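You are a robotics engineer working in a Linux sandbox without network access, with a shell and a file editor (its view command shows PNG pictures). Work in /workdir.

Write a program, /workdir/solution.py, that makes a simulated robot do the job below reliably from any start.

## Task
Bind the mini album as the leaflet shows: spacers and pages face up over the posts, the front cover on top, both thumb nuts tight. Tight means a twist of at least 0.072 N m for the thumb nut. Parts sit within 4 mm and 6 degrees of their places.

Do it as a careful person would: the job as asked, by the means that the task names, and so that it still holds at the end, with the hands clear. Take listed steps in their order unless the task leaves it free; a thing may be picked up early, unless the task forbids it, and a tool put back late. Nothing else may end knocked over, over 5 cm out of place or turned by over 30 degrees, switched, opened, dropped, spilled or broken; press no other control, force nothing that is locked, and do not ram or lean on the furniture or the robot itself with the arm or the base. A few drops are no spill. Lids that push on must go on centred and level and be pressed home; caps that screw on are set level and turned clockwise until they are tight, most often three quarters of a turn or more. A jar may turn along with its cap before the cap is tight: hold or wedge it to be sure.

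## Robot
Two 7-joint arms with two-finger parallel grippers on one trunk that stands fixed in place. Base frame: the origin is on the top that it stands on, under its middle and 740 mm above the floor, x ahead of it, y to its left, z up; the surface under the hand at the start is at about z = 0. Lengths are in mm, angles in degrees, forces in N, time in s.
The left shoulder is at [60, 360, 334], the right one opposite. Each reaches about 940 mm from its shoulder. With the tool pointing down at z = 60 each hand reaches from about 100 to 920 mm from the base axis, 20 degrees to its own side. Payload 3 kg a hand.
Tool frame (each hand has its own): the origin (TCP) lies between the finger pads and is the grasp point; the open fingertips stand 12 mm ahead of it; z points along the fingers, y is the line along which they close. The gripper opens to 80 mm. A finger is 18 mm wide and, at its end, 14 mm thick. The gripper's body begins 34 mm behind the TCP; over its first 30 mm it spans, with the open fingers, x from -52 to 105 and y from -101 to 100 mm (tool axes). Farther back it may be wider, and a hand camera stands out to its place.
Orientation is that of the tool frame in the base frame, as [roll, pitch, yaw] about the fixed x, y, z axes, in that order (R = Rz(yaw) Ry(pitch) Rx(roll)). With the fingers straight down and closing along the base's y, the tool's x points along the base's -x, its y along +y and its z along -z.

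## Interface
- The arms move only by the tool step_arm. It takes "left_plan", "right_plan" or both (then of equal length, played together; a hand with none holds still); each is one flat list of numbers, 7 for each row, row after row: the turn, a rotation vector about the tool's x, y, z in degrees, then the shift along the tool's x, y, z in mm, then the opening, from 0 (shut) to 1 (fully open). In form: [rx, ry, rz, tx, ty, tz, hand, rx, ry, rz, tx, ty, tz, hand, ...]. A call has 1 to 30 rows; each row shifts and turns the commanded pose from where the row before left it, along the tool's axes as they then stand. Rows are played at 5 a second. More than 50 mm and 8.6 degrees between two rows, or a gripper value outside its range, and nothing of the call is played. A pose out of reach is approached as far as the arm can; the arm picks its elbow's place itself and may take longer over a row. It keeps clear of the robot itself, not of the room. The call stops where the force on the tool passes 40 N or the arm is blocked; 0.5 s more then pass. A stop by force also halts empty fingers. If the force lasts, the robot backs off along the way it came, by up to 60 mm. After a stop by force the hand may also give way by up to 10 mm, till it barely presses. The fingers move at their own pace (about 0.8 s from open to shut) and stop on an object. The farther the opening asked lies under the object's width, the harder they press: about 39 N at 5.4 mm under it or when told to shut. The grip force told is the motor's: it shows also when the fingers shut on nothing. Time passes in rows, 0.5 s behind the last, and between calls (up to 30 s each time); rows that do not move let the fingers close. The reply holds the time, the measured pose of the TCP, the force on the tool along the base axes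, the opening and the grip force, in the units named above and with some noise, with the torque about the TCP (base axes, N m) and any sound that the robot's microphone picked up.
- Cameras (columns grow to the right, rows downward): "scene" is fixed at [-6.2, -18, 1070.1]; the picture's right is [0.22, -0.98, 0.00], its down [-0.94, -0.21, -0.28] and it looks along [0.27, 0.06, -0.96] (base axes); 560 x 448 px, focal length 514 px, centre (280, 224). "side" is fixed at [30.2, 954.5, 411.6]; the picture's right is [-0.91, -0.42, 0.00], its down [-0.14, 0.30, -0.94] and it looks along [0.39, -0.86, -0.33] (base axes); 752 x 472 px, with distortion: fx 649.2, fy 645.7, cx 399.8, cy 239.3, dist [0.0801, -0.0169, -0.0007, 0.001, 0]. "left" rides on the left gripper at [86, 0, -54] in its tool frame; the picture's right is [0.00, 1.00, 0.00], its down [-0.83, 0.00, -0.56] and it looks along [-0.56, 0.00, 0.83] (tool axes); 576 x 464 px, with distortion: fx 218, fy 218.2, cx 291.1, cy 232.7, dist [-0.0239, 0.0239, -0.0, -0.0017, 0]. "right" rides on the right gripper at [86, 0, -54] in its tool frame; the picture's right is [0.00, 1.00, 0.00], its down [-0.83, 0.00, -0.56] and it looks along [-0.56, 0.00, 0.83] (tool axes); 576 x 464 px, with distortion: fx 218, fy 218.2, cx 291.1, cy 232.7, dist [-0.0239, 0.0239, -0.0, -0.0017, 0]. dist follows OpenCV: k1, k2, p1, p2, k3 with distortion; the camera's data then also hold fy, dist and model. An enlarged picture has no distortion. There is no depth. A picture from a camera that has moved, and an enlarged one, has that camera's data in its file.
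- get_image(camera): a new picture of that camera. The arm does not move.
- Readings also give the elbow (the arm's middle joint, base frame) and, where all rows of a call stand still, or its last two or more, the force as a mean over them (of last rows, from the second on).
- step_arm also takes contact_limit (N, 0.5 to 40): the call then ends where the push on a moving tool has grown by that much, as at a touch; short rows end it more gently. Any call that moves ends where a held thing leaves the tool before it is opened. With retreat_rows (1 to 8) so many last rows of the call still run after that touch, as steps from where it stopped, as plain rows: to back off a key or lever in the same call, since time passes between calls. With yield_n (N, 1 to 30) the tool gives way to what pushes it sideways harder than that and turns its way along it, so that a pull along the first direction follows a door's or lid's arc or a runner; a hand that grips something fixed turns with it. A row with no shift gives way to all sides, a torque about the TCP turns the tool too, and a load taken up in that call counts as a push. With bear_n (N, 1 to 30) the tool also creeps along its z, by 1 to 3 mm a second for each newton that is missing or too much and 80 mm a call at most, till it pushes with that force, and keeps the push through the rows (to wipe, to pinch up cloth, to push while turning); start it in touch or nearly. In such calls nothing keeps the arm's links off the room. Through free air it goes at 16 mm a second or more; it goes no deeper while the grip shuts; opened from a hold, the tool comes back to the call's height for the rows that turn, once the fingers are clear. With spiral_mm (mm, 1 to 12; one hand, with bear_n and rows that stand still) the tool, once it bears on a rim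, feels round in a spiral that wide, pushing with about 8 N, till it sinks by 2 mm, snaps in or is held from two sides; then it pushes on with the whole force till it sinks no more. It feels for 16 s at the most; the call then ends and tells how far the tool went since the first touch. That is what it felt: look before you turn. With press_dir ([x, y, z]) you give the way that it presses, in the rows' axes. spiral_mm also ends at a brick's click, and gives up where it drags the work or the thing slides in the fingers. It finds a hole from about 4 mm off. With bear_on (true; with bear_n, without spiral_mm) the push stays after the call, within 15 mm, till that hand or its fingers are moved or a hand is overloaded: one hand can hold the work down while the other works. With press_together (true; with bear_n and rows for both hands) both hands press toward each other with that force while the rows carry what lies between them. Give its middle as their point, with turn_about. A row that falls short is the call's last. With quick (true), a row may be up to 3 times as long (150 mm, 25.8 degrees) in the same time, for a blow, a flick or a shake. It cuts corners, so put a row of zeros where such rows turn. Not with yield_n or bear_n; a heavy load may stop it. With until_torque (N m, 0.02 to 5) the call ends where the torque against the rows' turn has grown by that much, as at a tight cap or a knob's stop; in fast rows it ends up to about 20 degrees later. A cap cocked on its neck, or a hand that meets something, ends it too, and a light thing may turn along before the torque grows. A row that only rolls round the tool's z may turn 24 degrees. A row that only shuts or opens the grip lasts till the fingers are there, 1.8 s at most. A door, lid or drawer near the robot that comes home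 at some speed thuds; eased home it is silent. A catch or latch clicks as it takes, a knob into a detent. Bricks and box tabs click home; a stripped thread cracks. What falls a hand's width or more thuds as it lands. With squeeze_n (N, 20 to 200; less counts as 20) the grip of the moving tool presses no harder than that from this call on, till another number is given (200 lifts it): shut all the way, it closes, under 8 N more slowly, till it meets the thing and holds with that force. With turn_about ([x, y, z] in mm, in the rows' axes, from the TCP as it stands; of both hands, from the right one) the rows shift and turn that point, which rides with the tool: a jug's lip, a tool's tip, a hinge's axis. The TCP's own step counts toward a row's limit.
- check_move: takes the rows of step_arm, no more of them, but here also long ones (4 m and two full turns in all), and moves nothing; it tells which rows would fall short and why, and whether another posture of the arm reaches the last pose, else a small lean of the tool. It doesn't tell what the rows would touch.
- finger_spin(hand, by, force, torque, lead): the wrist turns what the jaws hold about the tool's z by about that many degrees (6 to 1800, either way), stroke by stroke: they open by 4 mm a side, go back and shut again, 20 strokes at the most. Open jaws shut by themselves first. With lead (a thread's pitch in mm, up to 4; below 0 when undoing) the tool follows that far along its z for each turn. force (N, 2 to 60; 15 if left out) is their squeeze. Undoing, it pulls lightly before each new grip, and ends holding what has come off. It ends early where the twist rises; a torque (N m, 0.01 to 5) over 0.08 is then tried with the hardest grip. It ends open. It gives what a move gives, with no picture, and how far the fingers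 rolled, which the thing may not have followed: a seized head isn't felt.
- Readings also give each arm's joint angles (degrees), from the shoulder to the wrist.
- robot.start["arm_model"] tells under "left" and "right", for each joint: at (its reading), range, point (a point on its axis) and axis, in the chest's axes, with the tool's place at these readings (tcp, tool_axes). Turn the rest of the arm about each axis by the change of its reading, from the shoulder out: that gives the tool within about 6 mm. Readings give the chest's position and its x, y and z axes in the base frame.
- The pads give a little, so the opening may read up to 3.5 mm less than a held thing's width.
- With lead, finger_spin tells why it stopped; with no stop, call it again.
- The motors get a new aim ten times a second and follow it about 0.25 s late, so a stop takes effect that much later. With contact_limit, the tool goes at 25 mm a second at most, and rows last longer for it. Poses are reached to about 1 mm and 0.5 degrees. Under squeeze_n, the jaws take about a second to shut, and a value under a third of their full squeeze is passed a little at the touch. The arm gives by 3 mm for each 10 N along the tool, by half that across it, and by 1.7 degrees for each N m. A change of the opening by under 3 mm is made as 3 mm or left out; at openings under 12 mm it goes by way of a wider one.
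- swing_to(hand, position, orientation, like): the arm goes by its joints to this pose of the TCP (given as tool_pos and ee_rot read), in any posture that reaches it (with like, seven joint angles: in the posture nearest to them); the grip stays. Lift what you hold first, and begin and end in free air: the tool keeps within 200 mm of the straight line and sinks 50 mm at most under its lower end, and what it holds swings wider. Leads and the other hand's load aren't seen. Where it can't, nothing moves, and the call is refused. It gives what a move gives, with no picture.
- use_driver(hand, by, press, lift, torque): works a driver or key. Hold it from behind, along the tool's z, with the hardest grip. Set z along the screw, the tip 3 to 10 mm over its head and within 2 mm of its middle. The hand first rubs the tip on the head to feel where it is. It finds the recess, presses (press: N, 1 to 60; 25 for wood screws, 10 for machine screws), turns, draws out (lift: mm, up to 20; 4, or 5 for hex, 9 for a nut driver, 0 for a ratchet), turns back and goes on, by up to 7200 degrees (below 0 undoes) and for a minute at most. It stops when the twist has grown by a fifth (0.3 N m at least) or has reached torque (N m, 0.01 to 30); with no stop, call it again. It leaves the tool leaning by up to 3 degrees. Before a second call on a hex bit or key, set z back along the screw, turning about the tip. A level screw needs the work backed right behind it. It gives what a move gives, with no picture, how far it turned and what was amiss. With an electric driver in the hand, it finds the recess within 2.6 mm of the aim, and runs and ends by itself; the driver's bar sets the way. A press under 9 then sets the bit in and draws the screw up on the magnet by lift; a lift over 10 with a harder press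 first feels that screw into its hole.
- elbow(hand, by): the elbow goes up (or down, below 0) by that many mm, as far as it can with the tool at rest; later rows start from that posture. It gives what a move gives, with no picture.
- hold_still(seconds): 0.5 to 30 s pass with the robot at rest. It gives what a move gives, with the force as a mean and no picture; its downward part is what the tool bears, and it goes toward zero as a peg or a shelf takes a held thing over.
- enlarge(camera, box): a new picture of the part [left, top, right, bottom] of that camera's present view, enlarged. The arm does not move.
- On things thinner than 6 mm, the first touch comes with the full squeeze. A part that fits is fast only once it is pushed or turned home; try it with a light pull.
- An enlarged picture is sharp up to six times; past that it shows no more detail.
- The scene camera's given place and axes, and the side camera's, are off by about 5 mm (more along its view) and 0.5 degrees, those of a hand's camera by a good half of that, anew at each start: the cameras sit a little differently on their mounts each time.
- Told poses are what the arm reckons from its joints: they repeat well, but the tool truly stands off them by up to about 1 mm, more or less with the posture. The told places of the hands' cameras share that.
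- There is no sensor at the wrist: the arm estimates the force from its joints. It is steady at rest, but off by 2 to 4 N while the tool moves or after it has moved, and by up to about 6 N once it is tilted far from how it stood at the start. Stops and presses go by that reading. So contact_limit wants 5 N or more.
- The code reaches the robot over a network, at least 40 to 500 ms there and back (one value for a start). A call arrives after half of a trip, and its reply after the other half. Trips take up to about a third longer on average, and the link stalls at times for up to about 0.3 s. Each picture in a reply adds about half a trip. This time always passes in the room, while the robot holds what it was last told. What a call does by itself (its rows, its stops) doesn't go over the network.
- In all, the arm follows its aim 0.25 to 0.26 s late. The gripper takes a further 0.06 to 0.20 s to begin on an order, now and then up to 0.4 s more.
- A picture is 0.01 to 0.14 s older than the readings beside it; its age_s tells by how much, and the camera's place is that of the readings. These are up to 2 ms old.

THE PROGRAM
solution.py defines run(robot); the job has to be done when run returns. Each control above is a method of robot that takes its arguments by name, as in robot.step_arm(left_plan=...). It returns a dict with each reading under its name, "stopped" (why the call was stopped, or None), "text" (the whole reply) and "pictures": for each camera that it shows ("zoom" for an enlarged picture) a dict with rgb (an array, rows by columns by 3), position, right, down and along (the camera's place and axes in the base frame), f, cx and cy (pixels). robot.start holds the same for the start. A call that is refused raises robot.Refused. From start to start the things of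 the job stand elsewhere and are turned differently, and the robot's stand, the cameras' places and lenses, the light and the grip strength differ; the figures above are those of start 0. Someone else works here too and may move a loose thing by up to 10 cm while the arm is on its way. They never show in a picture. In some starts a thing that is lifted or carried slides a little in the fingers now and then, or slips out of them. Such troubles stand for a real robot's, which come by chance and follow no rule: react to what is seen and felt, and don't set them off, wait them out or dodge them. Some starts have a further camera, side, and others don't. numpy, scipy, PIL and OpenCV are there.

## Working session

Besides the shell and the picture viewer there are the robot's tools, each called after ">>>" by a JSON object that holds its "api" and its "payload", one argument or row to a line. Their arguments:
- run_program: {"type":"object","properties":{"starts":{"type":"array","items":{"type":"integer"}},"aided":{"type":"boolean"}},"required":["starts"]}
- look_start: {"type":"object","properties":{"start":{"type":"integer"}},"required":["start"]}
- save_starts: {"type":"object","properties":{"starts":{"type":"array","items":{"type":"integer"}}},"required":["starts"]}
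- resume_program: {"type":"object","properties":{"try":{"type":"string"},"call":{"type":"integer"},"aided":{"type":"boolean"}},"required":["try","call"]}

Start 0 reads:
time: 0.0
left_tool_pos: [632.4, 227.1, 243.0]
left_ee_rot: [-180.0, 0.0, -180.0]
left_force: [0.0, 0.0, 0.0]
left_ft_torque: [0.0, 0.0, 0.0]
left_width: 80.1
left_finger_force: 0.0
left_joint angles: [7.5, 12.4, 5.8, 116.3, -1.6, 51.4, 14.2]
left_elbow: [204.9, 332.1, 624.9]
right_tool_pos: [477.0, -217.8, 243.9]
right_ee_rot: [180.0, 0.2, 179.9]
right_force: [0.0, 0.0, 0.0]
right_ft_torque: [0.0, 0.0, 0.0]
right_width: 80.1
right_finger_force: 0.0
right_joint angles: [11.4, -11.3, 7.4, 145.5, 2.0, 45.5, 17.4]
right_elbow: [76.3, -345.8, 659.8]
chest position: [-0.1, -0.1, 334.1]
chest axes: [[1.0, 0.0, 0.0], [0.0, 1.0, 0.0], [0.0, 0.0, 1.0]]
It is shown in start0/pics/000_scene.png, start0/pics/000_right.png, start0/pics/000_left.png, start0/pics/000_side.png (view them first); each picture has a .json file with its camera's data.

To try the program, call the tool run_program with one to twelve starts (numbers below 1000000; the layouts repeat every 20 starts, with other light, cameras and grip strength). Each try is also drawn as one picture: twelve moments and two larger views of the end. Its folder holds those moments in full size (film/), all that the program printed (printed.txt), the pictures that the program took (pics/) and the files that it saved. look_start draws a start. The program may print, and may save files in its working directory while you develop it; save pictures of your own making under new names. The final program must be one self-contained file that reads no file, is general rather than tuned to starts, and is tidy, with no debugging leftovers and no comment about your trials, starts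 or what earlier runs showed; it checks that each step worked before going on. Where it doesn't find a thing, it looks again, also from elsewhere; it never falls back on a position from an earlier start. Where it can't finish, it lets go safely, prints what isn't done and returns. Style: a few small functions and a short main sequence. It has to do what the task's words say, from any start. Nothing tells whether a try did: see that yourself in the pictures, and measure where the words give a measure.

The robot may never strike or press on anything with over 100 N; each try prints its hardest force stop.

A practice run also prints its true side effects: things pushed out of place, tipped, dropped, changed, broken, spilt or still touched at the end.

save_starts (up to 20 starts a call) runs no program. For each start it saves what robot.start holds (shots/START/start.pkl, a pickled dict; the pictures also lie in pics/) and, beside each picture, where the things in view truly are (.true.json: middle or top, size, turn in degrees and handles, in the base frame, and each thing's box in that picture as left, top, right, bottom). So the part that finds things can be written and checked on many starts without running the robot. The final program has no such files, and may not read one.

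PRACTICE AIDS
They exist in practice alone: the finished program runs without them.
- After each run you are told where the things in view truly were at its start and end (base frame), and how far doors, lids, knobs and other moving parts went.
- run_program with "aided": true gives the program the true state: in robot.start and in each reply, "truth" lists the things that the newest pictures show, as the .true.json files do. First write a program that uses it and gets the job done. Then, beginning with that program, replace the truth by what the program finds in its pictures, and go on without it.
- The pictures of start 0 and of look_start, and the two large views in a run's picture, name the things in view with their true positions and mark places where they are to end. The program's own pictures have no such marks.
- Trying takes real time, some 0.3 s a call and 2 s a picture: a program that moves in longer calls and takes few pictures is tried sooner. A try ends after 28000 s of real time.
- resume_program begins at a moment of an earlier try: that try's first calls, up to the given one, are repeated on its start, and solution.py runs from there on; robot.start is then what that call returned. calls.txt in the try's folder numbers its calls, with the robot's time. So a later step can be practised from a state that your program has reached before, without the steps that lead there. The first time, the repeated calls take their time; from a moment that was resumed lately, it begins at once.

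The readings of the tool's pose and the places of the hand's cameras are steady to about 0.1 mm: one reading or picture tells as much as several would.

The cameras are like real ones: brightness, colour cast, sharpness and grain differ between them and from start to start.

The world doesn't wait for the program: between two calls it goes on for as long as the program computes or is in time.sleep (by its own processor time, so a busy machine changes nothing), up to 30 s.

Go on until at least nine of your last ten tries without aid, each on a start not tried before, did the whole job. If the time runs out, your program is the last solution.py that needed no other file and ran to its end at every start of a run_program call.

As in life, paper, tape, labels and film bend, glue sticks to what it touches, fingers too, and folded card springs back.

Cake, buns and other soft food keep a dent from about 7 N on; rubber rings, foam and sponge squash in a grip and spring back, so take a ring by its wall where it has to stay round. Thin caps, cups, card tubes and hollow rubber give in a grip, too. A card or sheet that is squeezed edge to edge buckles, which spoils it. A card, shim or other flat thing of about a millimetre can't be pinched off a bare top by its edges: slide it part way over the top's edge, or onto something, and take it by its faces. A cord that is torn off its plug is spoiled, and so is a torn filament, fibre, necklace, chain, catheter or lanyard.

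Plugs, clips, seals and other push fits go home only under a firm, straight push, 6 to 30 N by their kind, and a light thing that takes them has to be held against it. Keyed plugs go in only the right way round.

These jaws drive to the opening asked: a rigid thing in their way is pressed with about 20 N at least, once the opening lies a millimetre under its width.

```bash
cd /workdir; ls -laR . | head -50; cat start0/pics/*.json; nproc; free -g; python3 -c "import cv2, scipy, numpy; print(cv2.__version__, scipy.__version__, numpy.__version__)"
```

```text
.:
total 16
drwxr-xr-x  4 agent agent 4096 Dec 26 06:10 .
drwxr-xr-x 22 root  root  4096 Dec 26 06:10 ..
drwxr-xr-x  2 agent agent 4096 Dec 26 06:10 pics
drwxr-xr-x  3 agent agent 4096 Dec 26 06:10 start0

./pics:
total 8
drwxr-xr-x 2 agent agent 4096 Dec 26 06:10 .
drwxr-xr-x 4 agent agent 4096 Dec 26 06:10 ..

./start0:
total 12
drwxr-xr-x 3 agent agent 4096 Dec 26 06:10 .
drwxr-xr-x 4 agent agent 4096 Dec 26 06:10 ..
drwxr-xr-x 2 agent agent 4096 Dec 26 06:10 pics

./start0/pics:
total 1668
drwxr-xr-x 2 agent agent   4096 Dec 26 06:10 .
drwxr-xr-x 3 agent agent   4096 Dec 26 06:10 ..
-rw-r--r-- 1 agent agent    265 Jan  1  1970 000_left.json
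-rw-r--r-- 1 agent agent 360827 Jan  1  1970 000_left.png
-rw-r--r-- 1 agent agent    269 Jan  1  1970 000_right.json
-rw-r--r-- 1 agent agent 360512 Jan  1  1970 000_right.png
-rw-r--r-- 1 agent agent    195 Jan  1  1970 000_scene.json
-rw-r--r-- 1 agent agent 369097 Jan  1  1970 000_scene.png
-rw-r--r-- 1 agent agent    270 Jan  1  1970 000_side.json
-rw-r--r-- 1 agent agent 578899 Jan  1  1970 000_side.png
{"position": [545.6, 226.1, 298.3], "right": [-0.0002, 1.0, -0.0], "down": [0.827, 0.0002, 0.5621], "along": [0.5621, 0.0002, -0.827], "f": 218.0, "cx": 291.1, "cy": 232.7, "fy": 218.2, "dist": [-0.0239, 0.0239, -0.0, -0.0017, 0], "model": "radial", "age_s": 0.041}{"position": [391.4, -217.4, 298.5], "right": [0.0007, 1.0, 0.0002], "down": [0.8257, -0.0008, 0.564], "along": [0.564, -0.0002, -0.8257], "f": 218.0, "cx": 291.1, "cy": 232.7, "fy": 218.2, "dist": [-0.0239, 0.0239, -0.0, -0.0017, 0], "model": "radial", "age_s": 0.037}{"position": [-6.2, -18.0, 1070.1], "right": [0.2163, -0.9763, 0.0], "down": [-0.9379, -0.2078, -0.2779], "along": [0.2713, 0.0601, -0.9606], "f": 513.8, "cx": 280.0, "cy": 224.0, "age_s": 0.039}{"position": [30.2, 954.5, 411.6], "right": [-0.9089, -0.417, 0.0], "down": [-0.1389, 0.3029, -0.9428], "along": [0.3931, -0.857, -0.3332], "f": 649.2, "cx": 399.8, "cy": 239.3, "fy": 645.7, "dist": [0.0801, -0.0169, -0.0007, 0.001, 0], "model": "radial", "age_s": 0.02}2
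               total        used        free      shared  buff/cache   available
Mem:               3           0           3           0           0           3
Swap:              0           0           0
4.12.0 1.16.1 2.3.5
```

View /workdir/start0/pics/000_scene.png

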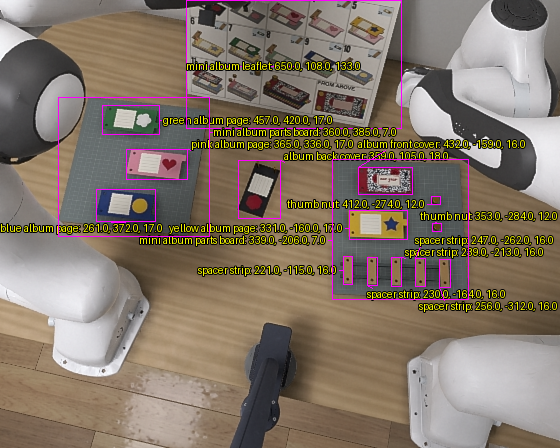

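View /workdir/start0/pics/000_right.png

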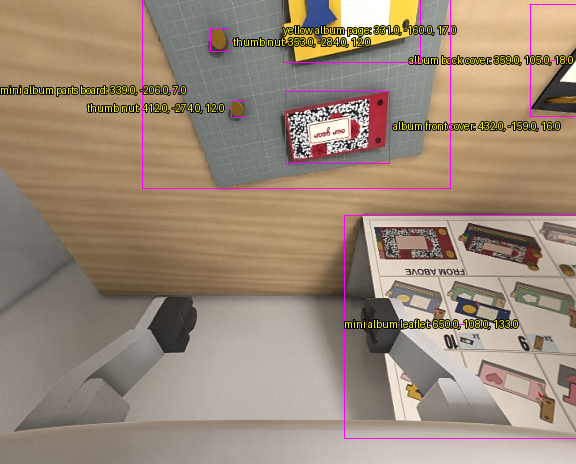

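View /workdir/start0/pics/000_left.png

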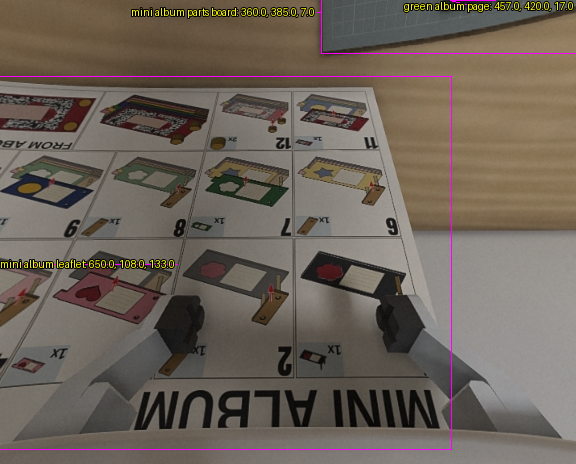

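View /workdir/start0/pics/000_side.png

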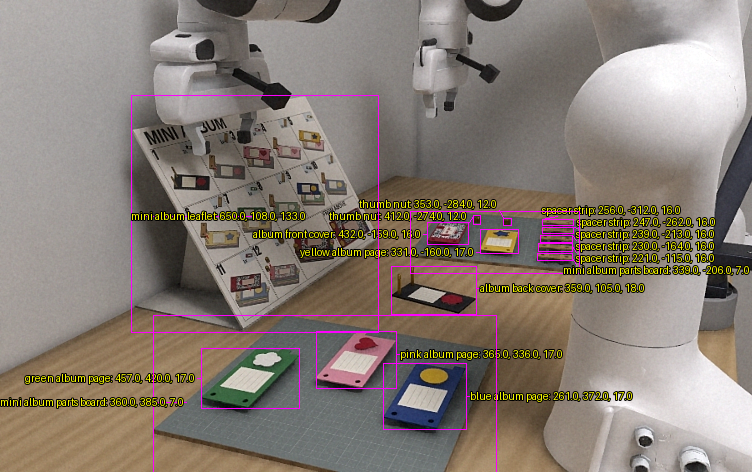

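>>> {"api": "save_starts", "payload": {
  "starts": [0,1,2,3,4,5,6,7,8,9,10,11,12,13,14,15,16,17,18,19]
}}

```text
shots/0: start.pkl, pics/000_scene.true.json, pics/000_right.true.json, pics/000_left.true.json, pics/000_side.true.json
shots/1: start.pkl, pics/000_scene.true.json, pics/000_right.true.json, pics/000_left.true.json, pics/000_side.true.json
shots/2: start.pkl, pics/000_scene.true.json, pics/000_right.true.json, pics/000_left.true.json, pics/000_side.true.json
shots/3: start.pkl, pics/000_scene.true.json, pics/000_right.true.json, pics/000_left.true.json, pics/000_side.true.json
shots/4: start.pkl, pics/000_scene.true.json, pics/000_right.true.json, pics/000_left.true.json, pics/000_side.true.json
shots/5: start.pkl, pics/000_scene.true.json, pics/000_right.true.json, pics/000_left.true.json, pics/000_side.true.json
shots/6: start.pkl, pics/000_scene.true.json, pics/000_right.true.json, pics/000_left.true.json, pics/000_side.true.json
shots/7: start.pkl, pics/000_scene.true.json, pics/000_right.true.json, pics/000_left.true.json, pics/000_side.true.json
shots/8: start.pkl, pics/000_scene.true.json, pics/000_right.true.json, pics/000_left.true.json, pics/000_side.true.json
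shots/9: start.pkl, pics/000_scene.true.json, pics/000_right.true.json, pics/000_left.true.json, pics/000_side.true.json
shots/10: start.pkl, pics/000_scene.true.json, pics/000_right.true.json, pics/000_left.true.json, pics/000_side.true.json
shots/11: start.pkl, pics/000_scene.true.json, pics/000_right.true.json, pics/000_left.true.json, pics/000_side.true.json
shots/12: start.pkl, pics/000_scene.true.json, pics/000_right.true.json, pics/000_left.true.json, pics/000_side.true.json
shots/13: start.pkl, pics/000_scene.true.json, pics/000_right.true.json, pics/000_left.true.json, pics/000_side.true.json
shots/14: start.pkl, pics/000_scene.true.json, pics/000_right.true.json, pics/000_left.true.json, pics/000_side.true.json
shots/15: start.pkl, pics/000_scene.true.json, pics/000_right.true.json, pics/000_left.true.json, pics/000_side.true.json
shots/16: start.pkl, pics/000_scene.true.json, pics/000_right.true.json, pics/000_left.true.json, pics/000_side.true.json
shots/17: start.pkl, pics/000_scene.true.json, pics/000_right.true.json, pics/000_left.true.json, pics/000_side.true.json
shots/18: start.pkl, pics/000_scene.true.json, pics/000_right.true.json, pics/000_left.true.json, pics/000_side.true.json
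shots/19: start.pkl, pics/000_scene.true.json, pics/000_right.true.json, pics/000_left.true.json, pics/000_side.true.json
```

```bash
cd /workdir; ls shots/0 shots/0/pics; cat shots/0/pics/000_scene.true.json; python3 -c "
import pickle
s=pickle.load(open('shots/0/start.pkl','rb'))
for k,v in s.items():
    if k=='pictures':
        for c,p in v.items(): print(c,{a:(b if a!='rgb' else b.shape) for a,b in p.items()})
    else: print(k,v)
"
```

```text
shots/0:
pics
start.pkl

shots/0/pics:
000_left.json
000_left.png
000_left.true.json
000_right.json
000_right.png
000_right.true.json
000_scene.json
000_scene.png
000_scene.true.json
000_side.json
000_side.png
000_side.true.json
{"time_s": 0.0, "things": [{"name": "album back cover", "centre": [359.0, 105.0, 18.0], "size": [116.0, 58.0, 37.0], "yaw": 173.0, "tilt": 0, "foot_top_z": [0.0, 37.0], "box": [238, 160, 280, 218]}, {"name": "spacer strip", "centre": [221.0, -115.0, 16.0], "size": [18.0, 58.0, 3.0], "yaw": -80.0, "tilt": 0, "foot_top_z": [14.0, 17.0], "box": [343, 256, 352, 284]}, {"name": "pink album page", "centre": [365.0, 336.0, 17.0], "size": [124.0, 58.0, 5.0], "yaw": -85.0, "tilt": 0, "foot_top_z": [14.0, 19.0], "box": [126, 149, 187, 179]}, {"name": "spacer strip", "centre": [230.0, -164.0, 16.0], "size": [18.0, 58.0, 3.0], "yaw": -80.0, "tilt": 0, "foot_top_z": [14.0, 17.0], "box": [367, 257, 377, 285]}, {"name": "yellow album page", "centre": [331.0, -160.0, 17.0], "size": [124.0, 58.0, 5.0], "yaw": -80.0, "tilt": 0, "foot_top_z": [14.0, 19.0], "box": [349, 210, 407, 239]}, {"name": "spacer strip", "centre": [239.0, -213.0, 16.0], "size": [18.0, 58.0, 3.0], "yaw": -80.0, "tilt": 0, "foot_top_z": [14.0, 17.0], "box": [391, 257, 401, 286]}, {"name": "green album page", "centre": [457.0, 420.0, 17.0], "size":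 [124.0, 58.0, 5.0], "yaw": -85.0, "tilt": 0, "foot_top_z": [14.0, 19.0], "box": [102, 105, 159, 134]}, {"name": "spacer strip", "centre": [247.0, -262.0, 16.0], "size": [18.0, 58.0, 3.0], "yaw": -80.0, "tilt": 0, "foot_top_z": [14.0, 17.0], "box": [415, 258, 425, 286]}, {"name": "blue album page", "centre": [261.0, 372.0, 17.0], "size": [124.0, 58.0, 5.0], "yaw": -85.0, "tilt": 0, "foot_top_z": [14.0, 19.0], "box": [96, 189, 155, 221]}, {"name": "spacer strip", "centre": [256.0, -312.0, 16.0], "size": [18.0, 58.0, 3.0], "yaw": -80.0, "tilt": 0, "foot_top_z": [14.0, 17.0], "box": [439, 259, 450, 287]}, {"name": "album front cover", "centre": [432.0, -159.0, 16.0], "size": [116.0, 58.0, 3.0], "yaw": -80.0, "tilt": 0, "foot_top_z": [14.0, 17.0], "box": [358, 167, 412, 194]}, {"name": "thumb nut", "centre": [353.0, -284.0, 12.0], "size": [15.0, 15.0, 12.0], "yaw": 100.0, "tilt": 0, "foot_top_z": [6.0, 18.0], "box": [432, 223, 441, 231]}, {"name": "thumb nut", "centre": [412.0, -274.0, 12.0], "size": [15.0, 15.0, 12.0], "yaw": 100.0, "tilt": 0, "foot_top_z": [6.0, 18.0], "box": [431, 196, 440, 204]}, {"name": "mini album leaflet", "centre": [650.0, 108.0, 133.0], "size": [420.0, 193.0, 265.0], "yaw": -90.0, "tilt": 0, "foot_top_z": [0.0, 265.0], "box": [186, 0, 401, 128]}, {"name": "mini album parts board", "centre": [339.0, -206.0, 7.0], "size": [280.0, 300.0, 14.0], "yaw": -80.0, "tilt": 0, "foot_top_z": [0.0, 14.0], "box": [332, 159, 468, 299]}, {"name": "mini album parts board", "centre": [360.0, 385.0, 7.0], "size": [280.0, 300.0, 14.0], "yaw": -85.0, "tilt": 0, "foot_top_z": [0.0, 14.0], "box": [58, 97, 209, 236]}]}stopped None
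text time: 0.0
left_tool_pos: [632.4, 227.1, 243.0]
left_ee_rot: [-180.0, 0.0, -180.0]
left_force: [0.0, 0.0, 0.0]
left_ft_torque: [0.0, 0.0, 0.0]
left_width: 80.1
left_finger_force: 0.0
left_joint angles: [7.5, 12.4, 5.8, 116.3, -1.6, 51.4, 14.2]
left_elbow: [204.9, 332.1, 624.9]
right_tool_pos: [477.0, -217.8, 243.9]
right_ee_rot: [180.0, 0.2, 179.9]
right_force: [0.0, 0.0, 0.0]
right_ft_torque: [0.0, 0.0, 0.0]
right_width: 80.1
right_finger_force: 0.0
right_joint angles: [11.4, -11.3, 7.4, 145.5, 2.0, 45.5, 17.4]
right_elbow: [76.3, -345.8, 659.8]
chest position: [-0.1, -0.1, 334.1]
chest axes: [[1.0, 0.0, 0.0], [0.0, 1.0, 0.0], [0.0, 0.0, 1.0]]
time 0.0
left_tool_pos [632.4, 227.1, 243.0]
left_ee_rot [-180.0, 0.0, -180.0]
left_force [0.0, 0.0, 0.0]
left_ft_torque [0.0, 0.0, 0.0]
left_width 80.1
left_finger_force 0.0
left_joint angles [7.5, 12.4, 5.8, 116.3, -1.6, 51.4, 14.2]
left_elbow [204.9, 332.1, 624.9]
right_tool_pos [477.0, -217.8, 243.9]
right_ee_rot [180.0, 0.2, 179.9]
right_force [0.0, 0.0, 0.0]
right_ft_torque [0.0, 0.0, 0.0]
right_width 80.1
right_finger_force 0.0
right_joint angles [11.4, -11.3, 7.4, 145.5, 2.0, 45.5, 17.4]
right_elbow [76.3, -345.8, 659.8]
chest position [-0.1, -0.1, 334.1]
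chest axes [[1.0, 0.0, 0.0], [0.0, 1.0, 0.0], [0.0, 0.0, 1.0]]
scene {'position': array([  -6.2,  -18. , 1070.1]), 'right': array([ 0.2163, -0.9763,  0.    ]), 'down': array([-0.9379, -0.2078, -0.2779]), 'along': array([ 0.2713,  0.0601, -0.9606]), 'f': 513.8, 'cx': 280.0, 'cy': 224.0, 'age_s': 0.039, 'rgb': (448, 560, 3)}
right {'position': array([ 391.4, -217.4,  298.5]), 'right': array([7.e-04, 1.e+00, 2.e-04]), 'down': array([ 8.257e-01, -8.000e-04,  5.640e-01]), 'along': array([ 5.640e-01, -2.000e-04, -8.257e-01]), 'f': 218.0, 'cx': 291.1, 'cy': 232.7, 'fy': 218.2, 'dist': array([-0.0239,  0.0239, -0.    , -0.0017,  0.    ]), 'model': 'radial', 'age_s': 0.037, 'rgb': (464, 576, 3)}
left {'position': array([545.6, 226.1, 298.3]), 'right': array([-2.e-04,  1.e+00, -0.e+00]), 'down': array([8.270e-01, 2.000e-04, 5.621e-01]), 'along': array([ 5.621e-01,  2.000e-04, -8.270e-01]), 'f': 218.0, 'cx': 291.1, 'cy': 232.7, 'fy': 218.2, 'dist': array([-0.0239,  0.0239, -0.    , -0.0017,  0.    ]), 'model': 'radial', 'age_s': 0.041, 'rgb': (464, 576, 3)}
side {'position': array([ 30.2, 954.5, 411.6]), 'right': array([-0.9089, -0.417 ,  0.    ]), 'down': array([-0.1389,  0.3029, -0.9428]), 'along': array([ 0.3931, -0.857 , -0.3332]), 'f': 649.2, 'cx': 399.8, 'cy': 239.3, 'fy': 645.7, 'dist': array([ 0.0801, -0.0169, -0.0007,  0.001 ,  0.    ]), 'model': 'radial', 'age_s': 0.02, 'rgb': (472, 752, 3)}
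arm_model {'left': {'at': [7.5, 12.37, 5.81, 116.28, -1.6, 51.43, 14.18], 'range': [[-164.0, 164.0], [-99.0, 99.0], [-164.0, 164.0], [6.0, 174.0], [-164.0, 164.0], [-33.0, 179.0], [-209.0, 119.0]], 'point': [[60.0, 360.0, 0.0], [60.0, 360.0, 0.0], [127.1, 351.2, 308.7], [205.5, 332.4, 291.1], [547.0, 248.6, 116.1], [547.0, 248.6, 116.1], [632.3, 227.0, 9.1]], 'axis': [[0.0, 0.0, -1.0], [0.1305, 0.9914, 0.0], [-0.2124, 0.028, -0.9768], [0.2279, 0.9734, -0.0217], [-0.758, 0.1913, 0.6236], [0.2449, 0.9696, 0.0001], [0.0, -0.0001, 1.0]], 'slides': [False, False, False, False, False, False, False], 'tcp': [632.3, 227.1, -90.9], 'tool_axes': [[-1.0, -0.0001, 0.0], [-0.0001, 1.0, 0.0001], [0.0, 0.0001, -1.0]]}, 'right': {'at': [11.44, -11.26, 7.45, 145.51, 2.01, 45.52, 17.39], 'range': [[-164.0, 164.0], [-99.0, 99.0], [-164.0, 164.0], [6.0, 174.0], [-164.0, 164.0], [-33.0, 179.0], [-209.0, 119.0]], 'point': [[60.0, -360.0, 0.0], [60.0, -360.0, 0.0], [-0.5, -372.2, 310.0], [76.1, -345.8, 325.9], [392.4, -244.1, 116.6], [392.4, -244.1, 116.6], [476.7, -217.8, 9.8]], 'axis': [[0.0, 0.0, 1.0], [-0.1983, 0.9801, 0.0], [-0.1913, -0.0387, 0.9808], [-0.3212, 0.9467, -0.0253], [0.6829, 0.213, -0.6987], [-0.298, 0.9546, -0.0002], [0.0026, 0.0006, -1.0]], 'slides': [False, False, False, False, False, False, False], 'tcp': [477.0, -217.7, -90.2], 'tool_axes': [[-1.0, 0.0009, -0.0026], [0.0009, 1.0, 0.0006], [0.0026, 0.0006, -1.0]]}}
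```

```bash
cd /workdir; mkdir -p v; python3 -c "
import pickle,numpy as np,cv2
for g in range(4):
    ims=[]
    for i in range(g*6,min(20,g*6+6)):
        s=pickle.load(open(f'shots/{i}/start.pkl','rb'))
        im=s['pictures']['scene']['rgb'][:,:,::-1].copy()
        cv2.putText(im,str(i),(10,430),0,1,(0,255,255),2)
        ims.append(im)
        print(i,im.shape,s['pictures']['scene']['position'],s['pictures']['scene']['f'],s['left_tool_pos'],s['right_tool_pos'])
    while len(ims)<6: ims.append(ims[0]*0)
    cv2.imwrite(f'v/scenes{g}.png',np.vstack([np.hstack(ims[:3]),np.hstack(ims[3:])]))
"
```

```text
0 (448, 560, 3) [  -6.2  -18.  1070.1] 513.8 [632.4, 227.1, 243.0] [477.0, -217.8, 243.9]
1 (448, 560, 3) [ 128.9   58.2 1109.7] 533.1 [575.9, 232.6, 344.2] [626.2, -238.6, 256.4]
2 (448, 560, 3) [ -71.3   41.4 1049.5] 529.9 [605.0, 221.4, 243.8] [623.5, -237.2, 245.2]
3 (448, 560, 3) [ 478.7   72.7 1102.9] 568.2 [645.7, 184.8, 258.7] [468.8, -354.7, 238.4]
4 (448, 560, 3) [ -39.9  -12.6 1065. ] 490.6 [547.2, 176.4, 327.2] [536.5, -303.9, 277.5]
5 (448, 560, 3) [ -28.9  -42.6 1084.9] 376.7 [605.5, 268.3, 323.6] [630.7, -237.8, 301.8]
6 (448, 560, 3) [  51.2  -59.  1096.5] 417.3 [478.1, 286.3, 312.8] [556.1, -128.8, 303.0]
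7 (448, 560, 3) [  39.2   50.5 1101.4] 489.2 [522.4, 344.5, 311.3] [640.9, -171.9, 280.0]
8 (448, 560, 3) [  44.    71.  1107.3] 518.3 [600.4, 254.6, 319.8] [621.9, -217.7, 336.8]
9 (448, 560, 3) [   5.2  -11.9 1074.8] 495.9 [673.6, 151.6, 278.7] [626.1, -307.7, 239.0]
10 (448, 560, 3) [  86.5   47.4 1073.1] 515.5 [487.6, 264.9, 320.1] [577.9, -202.1, 268.3]
11 (448, 560, 3) [-96.4   8.2 889.5] 235.5 [560.2, 80.9, 248.4] [579.7, -344.0, 245.3]
12 (448, 560, 3) [  49.4   65.6 1071.9] 533.2 [534.8, 73.9, 330.4] [431.0, -409.0, 243.1]
13 (448, 560, 3) [  74.9 -169.1 1059.3] 348.3 [601.9, 337.8, 337.1] [606.4, -230.3, 241.7]
14 (448, 560, 3) [ 521.7  -90.3 1067.6] 613.7 [485.2, 4.0, 246.3] [536.8, -390.5, 301.0]
15 (448, 560, 3) [  17.    92.5 1074.6] 498.5 [579.5, 275.8, 282.2] [521.4, -259.2, 307.0]
16 (448, 560, 3) [  73.3  -97.9 1095.5] 432.2 [460.6, 318.0, 292.4] [647.6, -198.7, 332.9]
17 (448, 560, 3) [ 125.7   36.7 1098.5] 562.7 [636.4, 106.8, 275.4] [490.0, -232.2, 267.9]
18 (448, 560, 3) [ 176.    23.5 1096.9] 569.7 [636.2, 146.1, 267.9] [525.0, -352.3, 287.9]
19 (448, 560, 3) [ -35.8  -70.7 1065.9] 591.4 [523.7, 104.4, 322.1] [554.6, -374.9, 273.7]
```

View /workdir/v/scenes0.png

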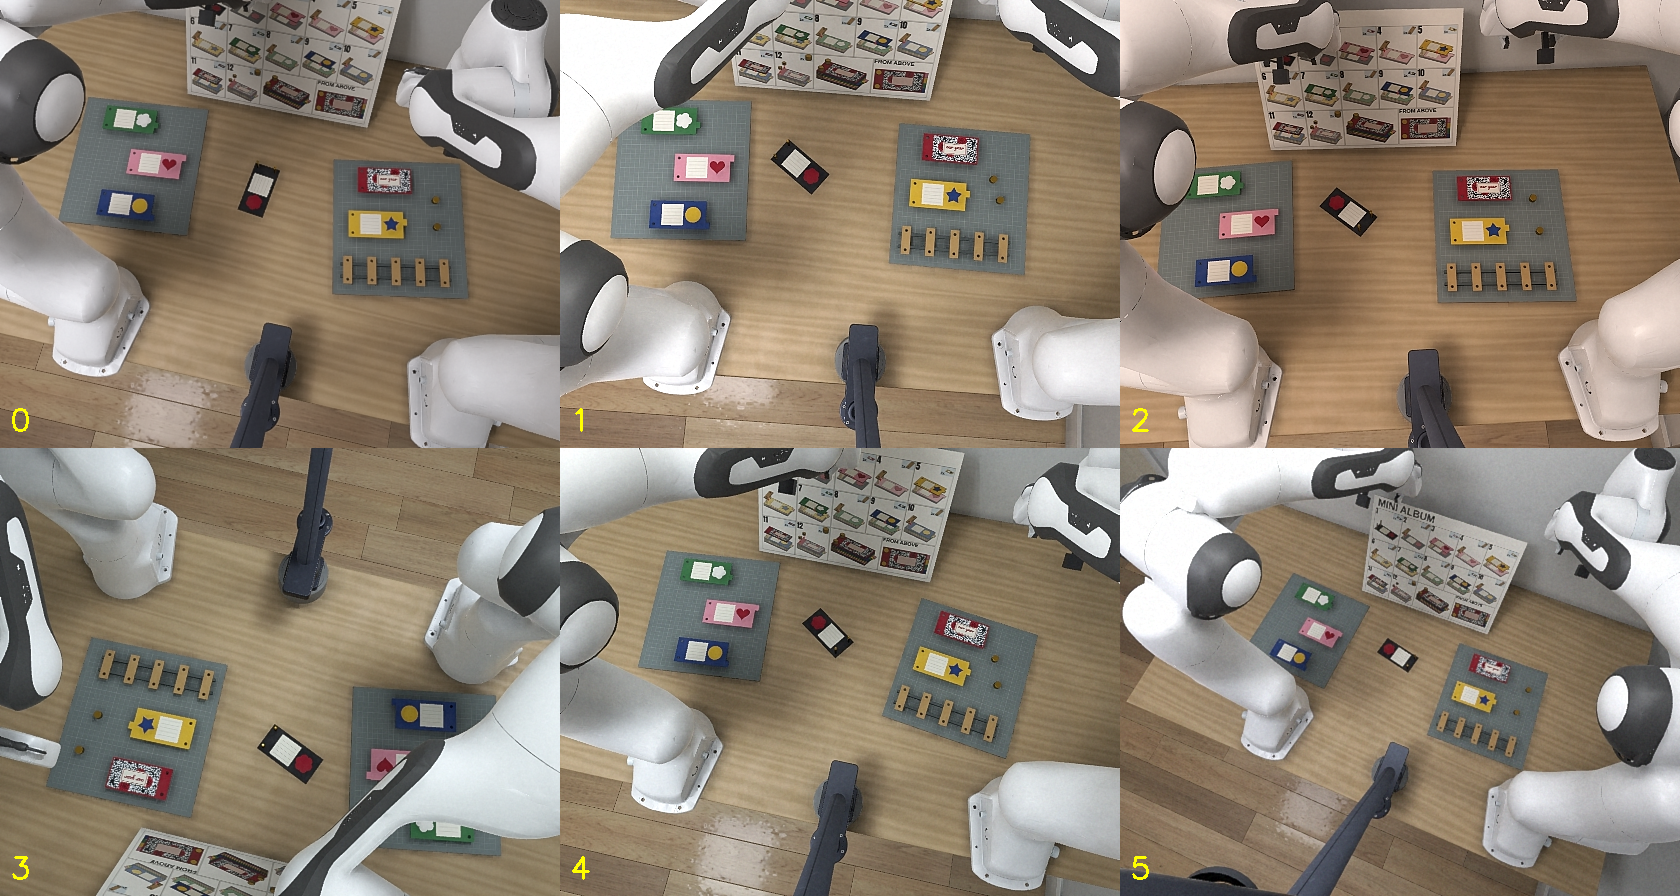

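View /workdir/v/scenes1.png

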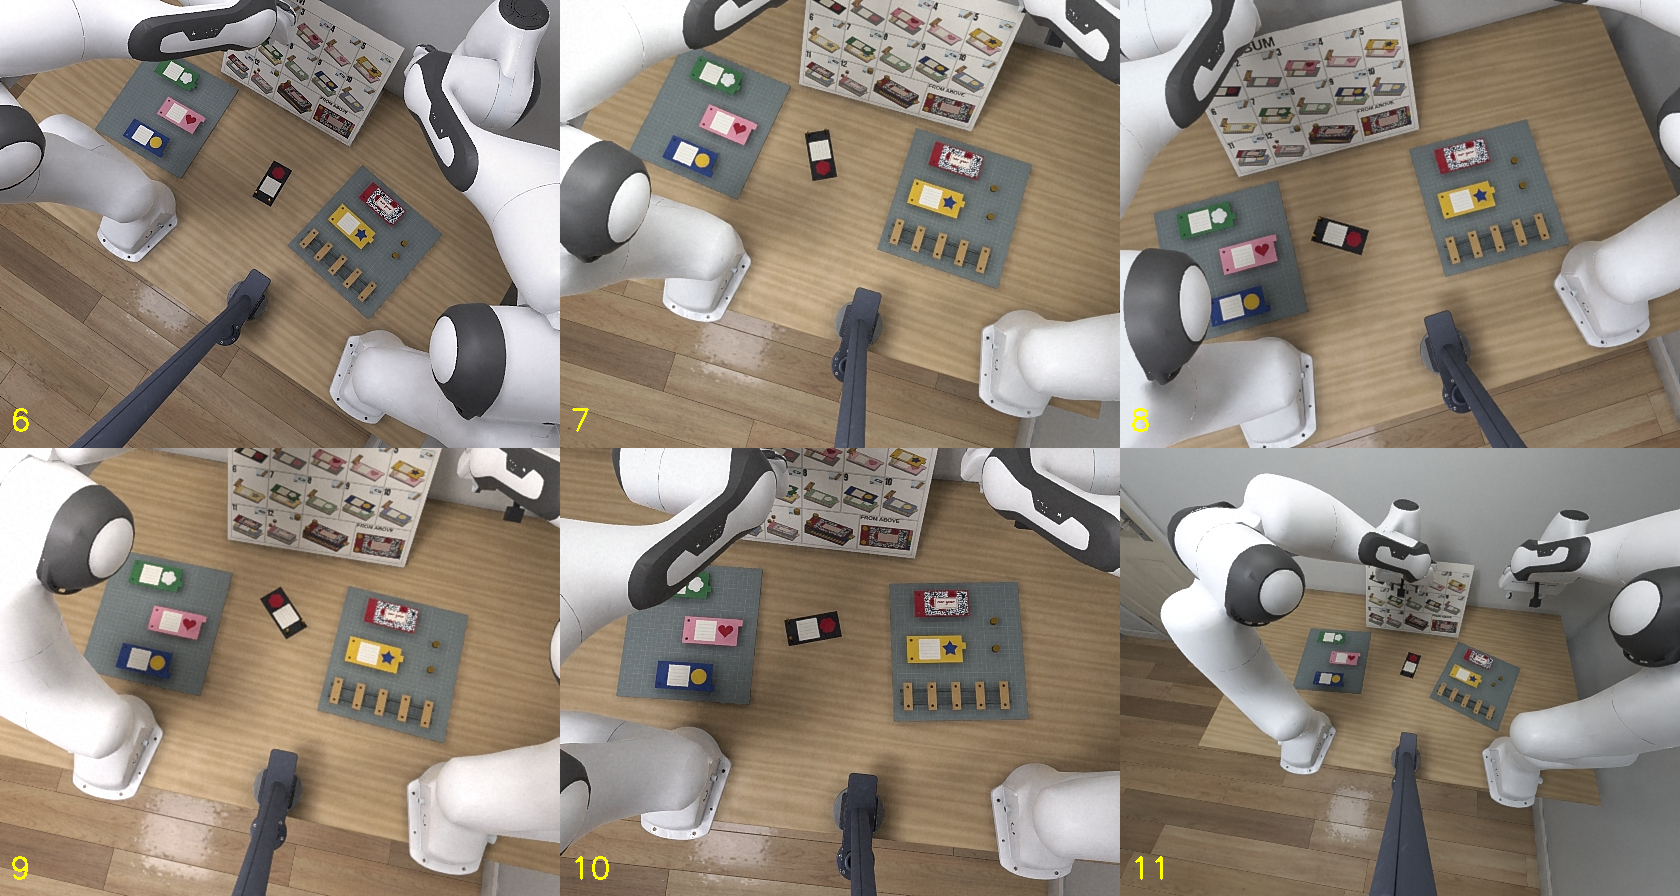

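View /workdir/v/scenes2.png

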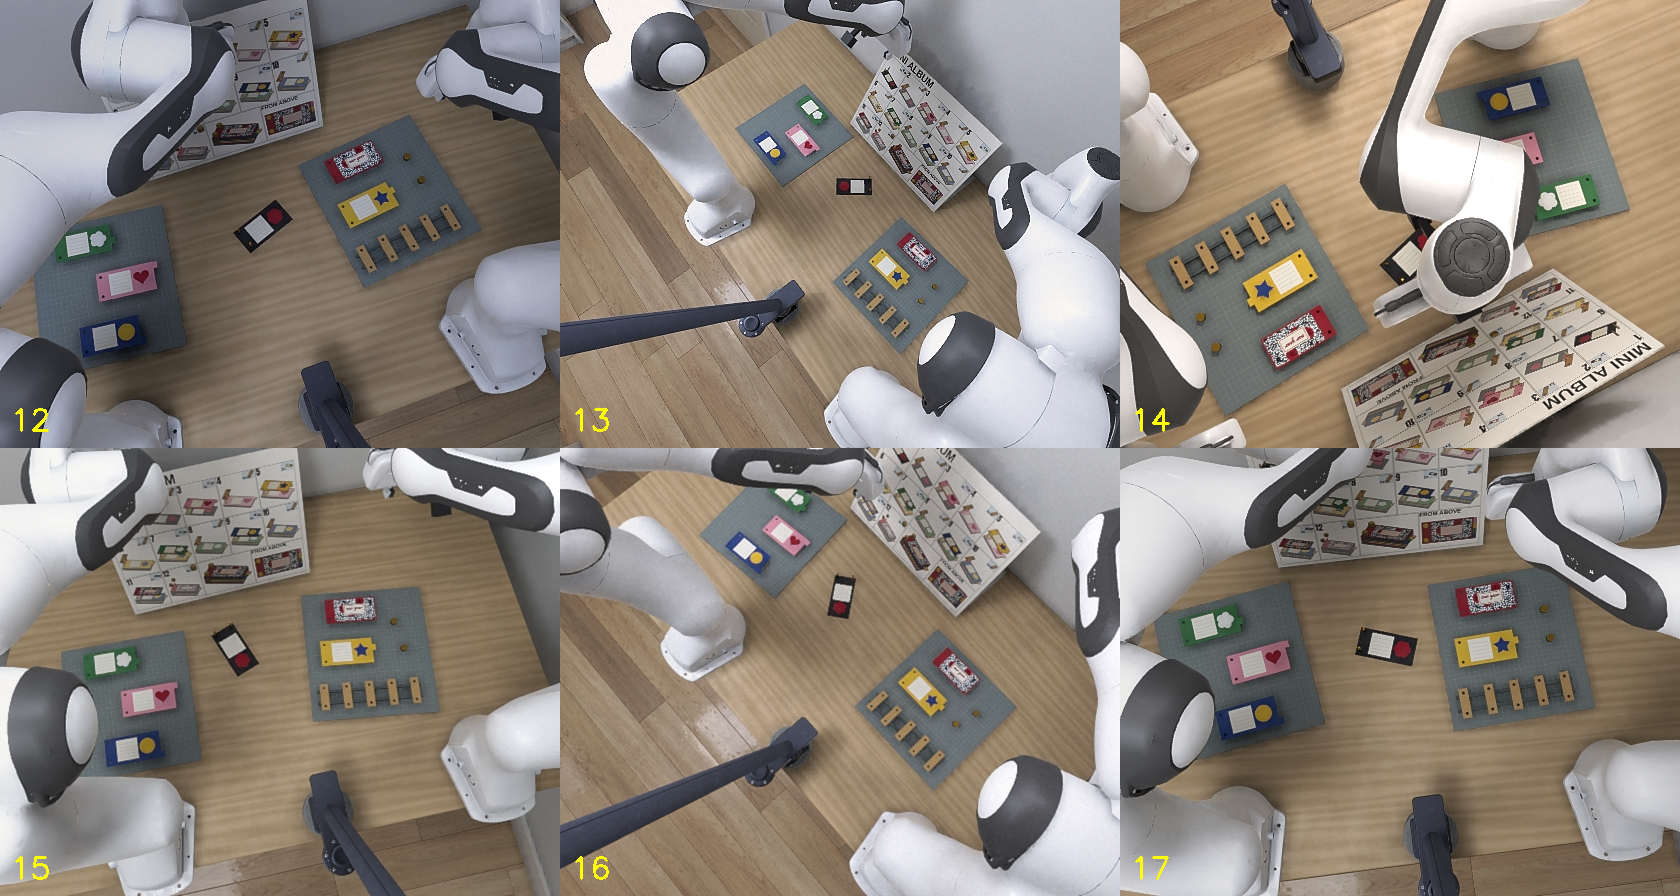

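```bash
cd /workdir; cat > tr.py <<'E'
import json,glob
def truth(i):
    T={}
    for f in sorted(glob.glob(f'shots/{i}/pics/*.true.json')):
        for t in json.load(open(f))['things']:
            T[(t['name'],tuple(t['centre']))]=t
    return list(T.values())
if __name__=='__main__':
  for i in range(20):
    T=truth(i)
    print('==',i,len(T))
    d={}
    for t in T: d.setdefault(t['name'].replace('album','').replace('mini','').replace('page','').strip(),[]).append(t)
    print('; '.join(k+' '+' '.join('(%d,%d|%d)'%(t['centre'][0],t['centre'][1],t['yaw']) for t in v) for k,v in sorted(d.items())))
  S=set()
  for i in range(20):
    for t in truth(i): S.add((t['name'],tuple(t['size']),tuple(t['foot_top_z'])))
  for s in sorted(S): print(s)
E
python3 tr.py
```

```text
== 0 16
back cover (359,105|173); blue (261,372|-85); front cover (432,-159|-80); green (457,420|-85); leaflet (650,108|-90); parts board (339,-206|-80) (360,385|-85); pink (365,336|-85); spacer strip (221,-115|-80) (230,-164|-80) (239,-213|-80) (247,-262|-80) (256,-312|-80); thumb nut (353,-284|100) (412,-274|100); yellow (331,-160|-80)
== 1 16
back cover (387,151|-127); blue (266,389|-87); front cover (445,-162|-91); green (464,430|-87); leaflet (649,94|-91); parts board (344,-190|-91) (365,399|-87); pink (368,350|-87); spacer strip (246,-79|-91) (245,-129|-91) (244,-179|-91) (244,-229|-91) (243,-279|-91); thumb nut (343,-270|89) (386,-255|-131); yellow (345,-144|-91)
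== 2 16
back cover (392,136|49); blue (267,386|-88); front cover (426,-161|-92); green (466,424|-88); leaflet (643,96|-91); parts board (367,394|-88) (325,-187|-92); pink (369,345|-88); spacer strip (229,-73|-92) (227,-123|-92) (225,-173|-92) (223,-223|-92) (221,-273|-92); thumb nut (321,-267|88) (398,-264|101); yellow (327,-141|-92)
== 3 16
back cover (351,61|68); blue (217,292|-79); front cover (467,-200|-87); green (408,359|-79); leaflet (642,41|-89); parts board (368,-234|-87) (315,315|-79); pink (324,267|-79); spacer strip (263,-129|-87) (266,-179|-87) (268,-229|-87) (270,-279|-87) (272,-329|-87); thumb nut (372,-314|93) (444,-326|1); yellow (366,-188|-87)
== 4 16
back cover (368,102|54); blue (260,366|-85); front cover (433,-199|-98); green (456,414|-85); leaflet (638,100|-90); parts board (330,-215|-98) (359,379|-85); pink (363,330|-85); spacer strip (246,-92|-98) (239,-142|-98) (232,-191|-98) (225,-241|-98) (218,-290|-98); thumb nut (319,-294|82) (379,-282|-147); yellow (336,-169|-98)
== 5 14
back cover (332,113|77); blue (209,408|-94); front cover (391,-158|-89); green (410,425|-94); leaflet (591,93|-89); pink (306,357|-94); spacer strip (189,-83|-89) (191,-133|-89) (192,-183|-89) (193,-233|-89) (194,-283|-89); thumb nut (294,-271|91) (371,-284|-79); yellow (291,-145|-89)
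== 6 16
back cover (293,118|3); blue (210,469|-87); front cover (402,-158|-100); green (409,508|-87); leaflet (585,210|-89); parts board (298,-171|-100) (310,478|-87); pink (312,429|-87); spacer strip (218,-45|-100) (210,-95|-100) (201,-144|-100) (193,-193|-100) (184,-243|-100); thumb nut (304,-256|66) (344,-260|80); yellow (306,-126|-100)
== 7 16
back cover (345,187|-154); blue (257,470|-97); front cover (415,-116|-92); green (459,475|-97); leaflet (593,76|-90); parts board (356,461|-97) (314,-142|-92); pink (350,413|-97); spacer strip (218,-28|-92) (216,-78|-92) (214,-128|-92) (212,-178|-92) (210,-228|-92); thumb nut (311,-222|88) (376,-215|27); yellow (316,-96|-92)
== 8 15
back cover (297,144|-123); blue (209,386|-91); front cover (391,-166|-92); green (410,412|-91); leaflet (583,115|-91); parts board (309,388|-91); pink (309,339|-91); spacer strip (194,-80|-92) (192,-130|-92) (191,-180|-92) (189,-230|-92) (188,-280|-92); thumb nut (288,-273|88) (348,-275|88); yellow (292,-147|-92)
== 9 15
back cover (388,68|44); blue (212,344|-91); front cover (425,-173|-93); green (412,371|-91); leaflet (643,27|-88); parts board (323,-198|-93); pink (311,297|-91); spacer strip (230,-82|-93) (227,-132|-93) (224,-182|-93) (221,-232|-93) (218,-282|-93); thumb nut (319,-277|87) (379,-281|87); yellow (326,-152|-93)
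== 10 16
back cover (367,133|-73); blue (234,385|-88); front cover (447,-136|-83); green (433,422|-88); leaflet (647,137|-91); parts board (352,-178|-83) (334,392|-88); pink (336,343|-88); spacer strip (239,-81|-83) (245,-130|-83) (251,-180|-83) (257,-230|-83) (263,-279|-83); thumb nut (361,-258|97) (421,-250|97); yellow (346,-132|-83)
== 11 16
back cover (380,27|-12); blue (264,345|-87); front cover (440,-254|-111); green (462,387|-87); leaflet (643,42|-91); parts board (336,-247|-111) (364,355|-87); pink (367,306|-87); spacer strip (282,-108|-111) (264,-155|-111) (246,-201|-111) (228,-248|-111) (210,-295|-111); thumb nut (330,-313|-55) (363,-343|69); yellow (352,-204|-111)
== 12 15
back cover (377,-4|-69); blue (257,346|-96); front cover (445,-234|-83); green (459,355|-96); leaflet (649,5|-90); parts board (350,-276|-83); pink (352,291|-96); spacer strip (237,-179|-83) (243,-228|-83) (249,-278|-83) (255,-328|-83) (261,-377|-83); thumb nut (359,-355|97) (419,-348|97); yellow (344,-230|-83)
== 13 16
back cover (406,167|141); blue (273,447|-90); front cover (416,-121|-85); green (473,477|-90); leaflet (643,150|-90); parts board (319,-160|-85) (373,451|-90); pink (373,402|-90); spacer strip (210,-58|-85) (214,-108|-85) (218,-158|-85) (223,-208|-85) (227,-258|-85); thumb nut (326,-239|95) (385,-234|95); yellow (315,-114|-85)
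== 14 16
back cover (400,5|108); blue (222,294|-101); front cover (443,-235|-85); green (424,285|-101); leaflet (637,8|-87); parts board (346,-274|-85) (321,279|-101); pink (312,231|-101); spacer strip (237,-173|-85) (241,-223|-85) (246,-273|-85) (250,-322|-85) (255,-372|-85); thumb nut (340,-372|137) (398,-367|163); yellow (342,-228|-85)
== 15 16
back cover (389,122|-159); blue (211,370|-91); front cover (424,-156|-97); green (411,396|-91); leaflet (626,127|-87); parts board (321,-173|-97) (311,372|-91); pink (310,323|-91); spacer strip (236,-51|-97) (229,-101|-97) (223,-150|-97) (216,-200|-97) (210,-249|-97); thumb nut (310,-252|83) (377,-247|-148); yellow (327,-127|-97)
== 16 15
back cover (358,207|-143); blue (257,465|-83); front cover (435,-138|-90); green (451,520|-83); leaflet (642,170|-92); parts board (355,481|-83); pink (362,433|-83); spacer strip (235,-59|-90) (235,-109|-90) (235,-159|-90) (235,-209|-90) (236,-259|-90); thumb nut (340,-233|-98) (396,-249|90); yellow (335,-123|-90)
== 17 15
back cover (367,38|-109); blue (258,316|-81); front cover (437,-171|-88); green (451,376|-81); leaflet (651,26|-90); parts board (338,-206|-88); pink (364,287|-81); spacer strip (234,-100|-88) (236,-150|-88) (238,-200|-88) (240,-250|-88) (242,-300|-88); thumb nut (342,-285|92) (402,-283|92); yellow (336,-160|-88)
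== 18 16
back cover (364,25|-158); blue (229,284|-83); front cover (475,-222|-90); green (424,338|-83); leaflet (638,50|-90); parts board (375,-253|-90) (328,300|-83); pink (334,252|-83); spacer strip (275,-143|-90) (275,-193|-90) (275,-243|-90) (276,-293|-90) (276,-343|-90); thumb nut (385,-350|34) (436,-333|90); yellow (375,-207|-90)
== 19 16
back cover (345,13|-152); blue (266,322|-89); front cover (457,-207|-96); green (465,356|-89); leaflet (636,99|-88); parts board (354,-227|-96) (366,328|-89); pink (366,279|-89); spacer strip (266,-107|-96) (261,-157|-96) (256,-206|-96) (251,-256|-96) (246,-306|-96); thumb nut (352,-277|2) (391,-293|-126); yellow (359,-181|-96)
('album back cover', (116.0, 58.0, 37.0), (0.0, 37.0))
('album front cover', (116.0, 58.0, 3.0), (14.0, 17.0))
('blue album page', (124.0, 58.0, 5.0), (14.0, 19.0))
('green album page', (124.0, 58.0, 5.0), (14.0, 19.0))
('mini album leaflet', (420.0, 193.0, 265.0), (0.0, 265.0))
('mini album parts board', (280.0, 300.0, 14.0), (0.0, 14.0))
('pink album page', (124.0, 58.0, 5.0), (14.0, 19.0))
('spacer strip', (18.0, 58.0, 3.0), (14.0, 17.0))
('thumb nut', (15.0, 15.0, 12.0), (6.0, 18.0))
('yellow album page', (124.0, 58.0, 5.0), (14.0, 19.0))
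```

```bash
cd /workdir; cat > base.py <<'E'
import numpy as np, cv2, pickle
from scipy.spatial.transform import Rotation as Rot
def pose(r,h):
    return np.array(r[h+'_tool_pos'],float), Rot.from_euler('xyz',r[h+'_ee_rot'],degrees=True).as_matrix()
def down(yaw,pitch=0):
    "tool x axis at yaw; pitch about tool y"
    c,s=np.cos(np.radians(yaw)),np.sin(np.radians(yaw))
    R=np.array([[c,s,0],[s,-c,0],[0,0,-1.]])
    return R@Rot.from_euler('y',pitch,degrees=True).as_matrix()
def rows(p,R,q,Q,g,step=45,turn=8):
    w=Rot.from_matrix(R.T@Q).as_rotvec(degrees=True)
    n=int(max(1,np.ceil(np.linalg.norm(q-p)/step),np.ceil(np.linalg.norm(w)/turn)))
    out=[]
    for i in range(n):
        t=R.T@(q-p)/n
        out.append([*(w/n),*t,g]); R=R@Rot.from_rotvec(w/n,degrees=True).as_matrix()
    return out
class B:
    def __init__(s,robot): s.r=robot; s.last=robot.start; s.n=0
    def go(s,h,q,Q,g=1,step=45,**k):
        p,R=pose(s.last,h)
        L=rows(p,R,np.array(q,float),Q,g,step)
        for i in range(0,len(L),30):
            s.last=s.r.step_arm(**{h+'_plan':[float(x) for r in L[i:i+30] for x in r]},**k)
        p,R=pose(s.last,h)
        print(h,'go',np.round(q,1),'->',p,s.last[h+'_ee_rot'],s.last['stopped'],s.last[h+'_force'],s.last[h+'_width'],s.last[h+'_joint angles'],list(s.last['pictures']))
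        return s.last
    def save(s,name,pic):
        pickle.dump(pic,open(name+'.pkl','wb')); cv2.imwrite(name+'.png',pic['rgb'][:,:,::-1])
    def zoom(s,name,cam,box):
        r=s.r.enlarge(camera=cam,box=[int(b) for b in box]); s.save(name,r['pictures']['zoom']); return r
    def img(s,name,cam):
        r=s.r.get_image(camera=cam); s.save(name,r['pictures'][cam]); return r
E
cat base.py > solution.py; cat >> solution.py <<'E'
def run(robot):
    b=B(robot)
    r=b.go('left',[400,450,300],down(180))
    print(r['text'])
    b.go('right',[420,-200,300],down(180))
    b.go('right',[420,100,260],down(180,-15))
    b.img('leaf','right')
    r=b.zoom('leafz','right',[130,60,450,320]); print({k:v for k,v in r['pictures']['zoom'].items() if k!='rgb'},r['pictures']['zoom']['rgb'].shape, r['text'])
    b.go('right',[400,-200,300],down(180))
    b.zoom('sc1','scene',[180,0,410,140])
    b.zoom('sc2','scene',[220,150,300,230])
    b.zoom('sd1','side',[130,90,390,330])
    b.zoom('sd2','side',[380,250,490,330])
    b.zoom('sd3','side',[410,190,590,280])
    b.go('right',[330,-210,120],down(180))
    b.img('r1','right')
    b.go('right',[230,-210,80],down(180))
    b.img('r2','right')
    b.go('right',[360,105,100],down(180))
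    b.img('r3','right')
E
```

```text
(no output)
```

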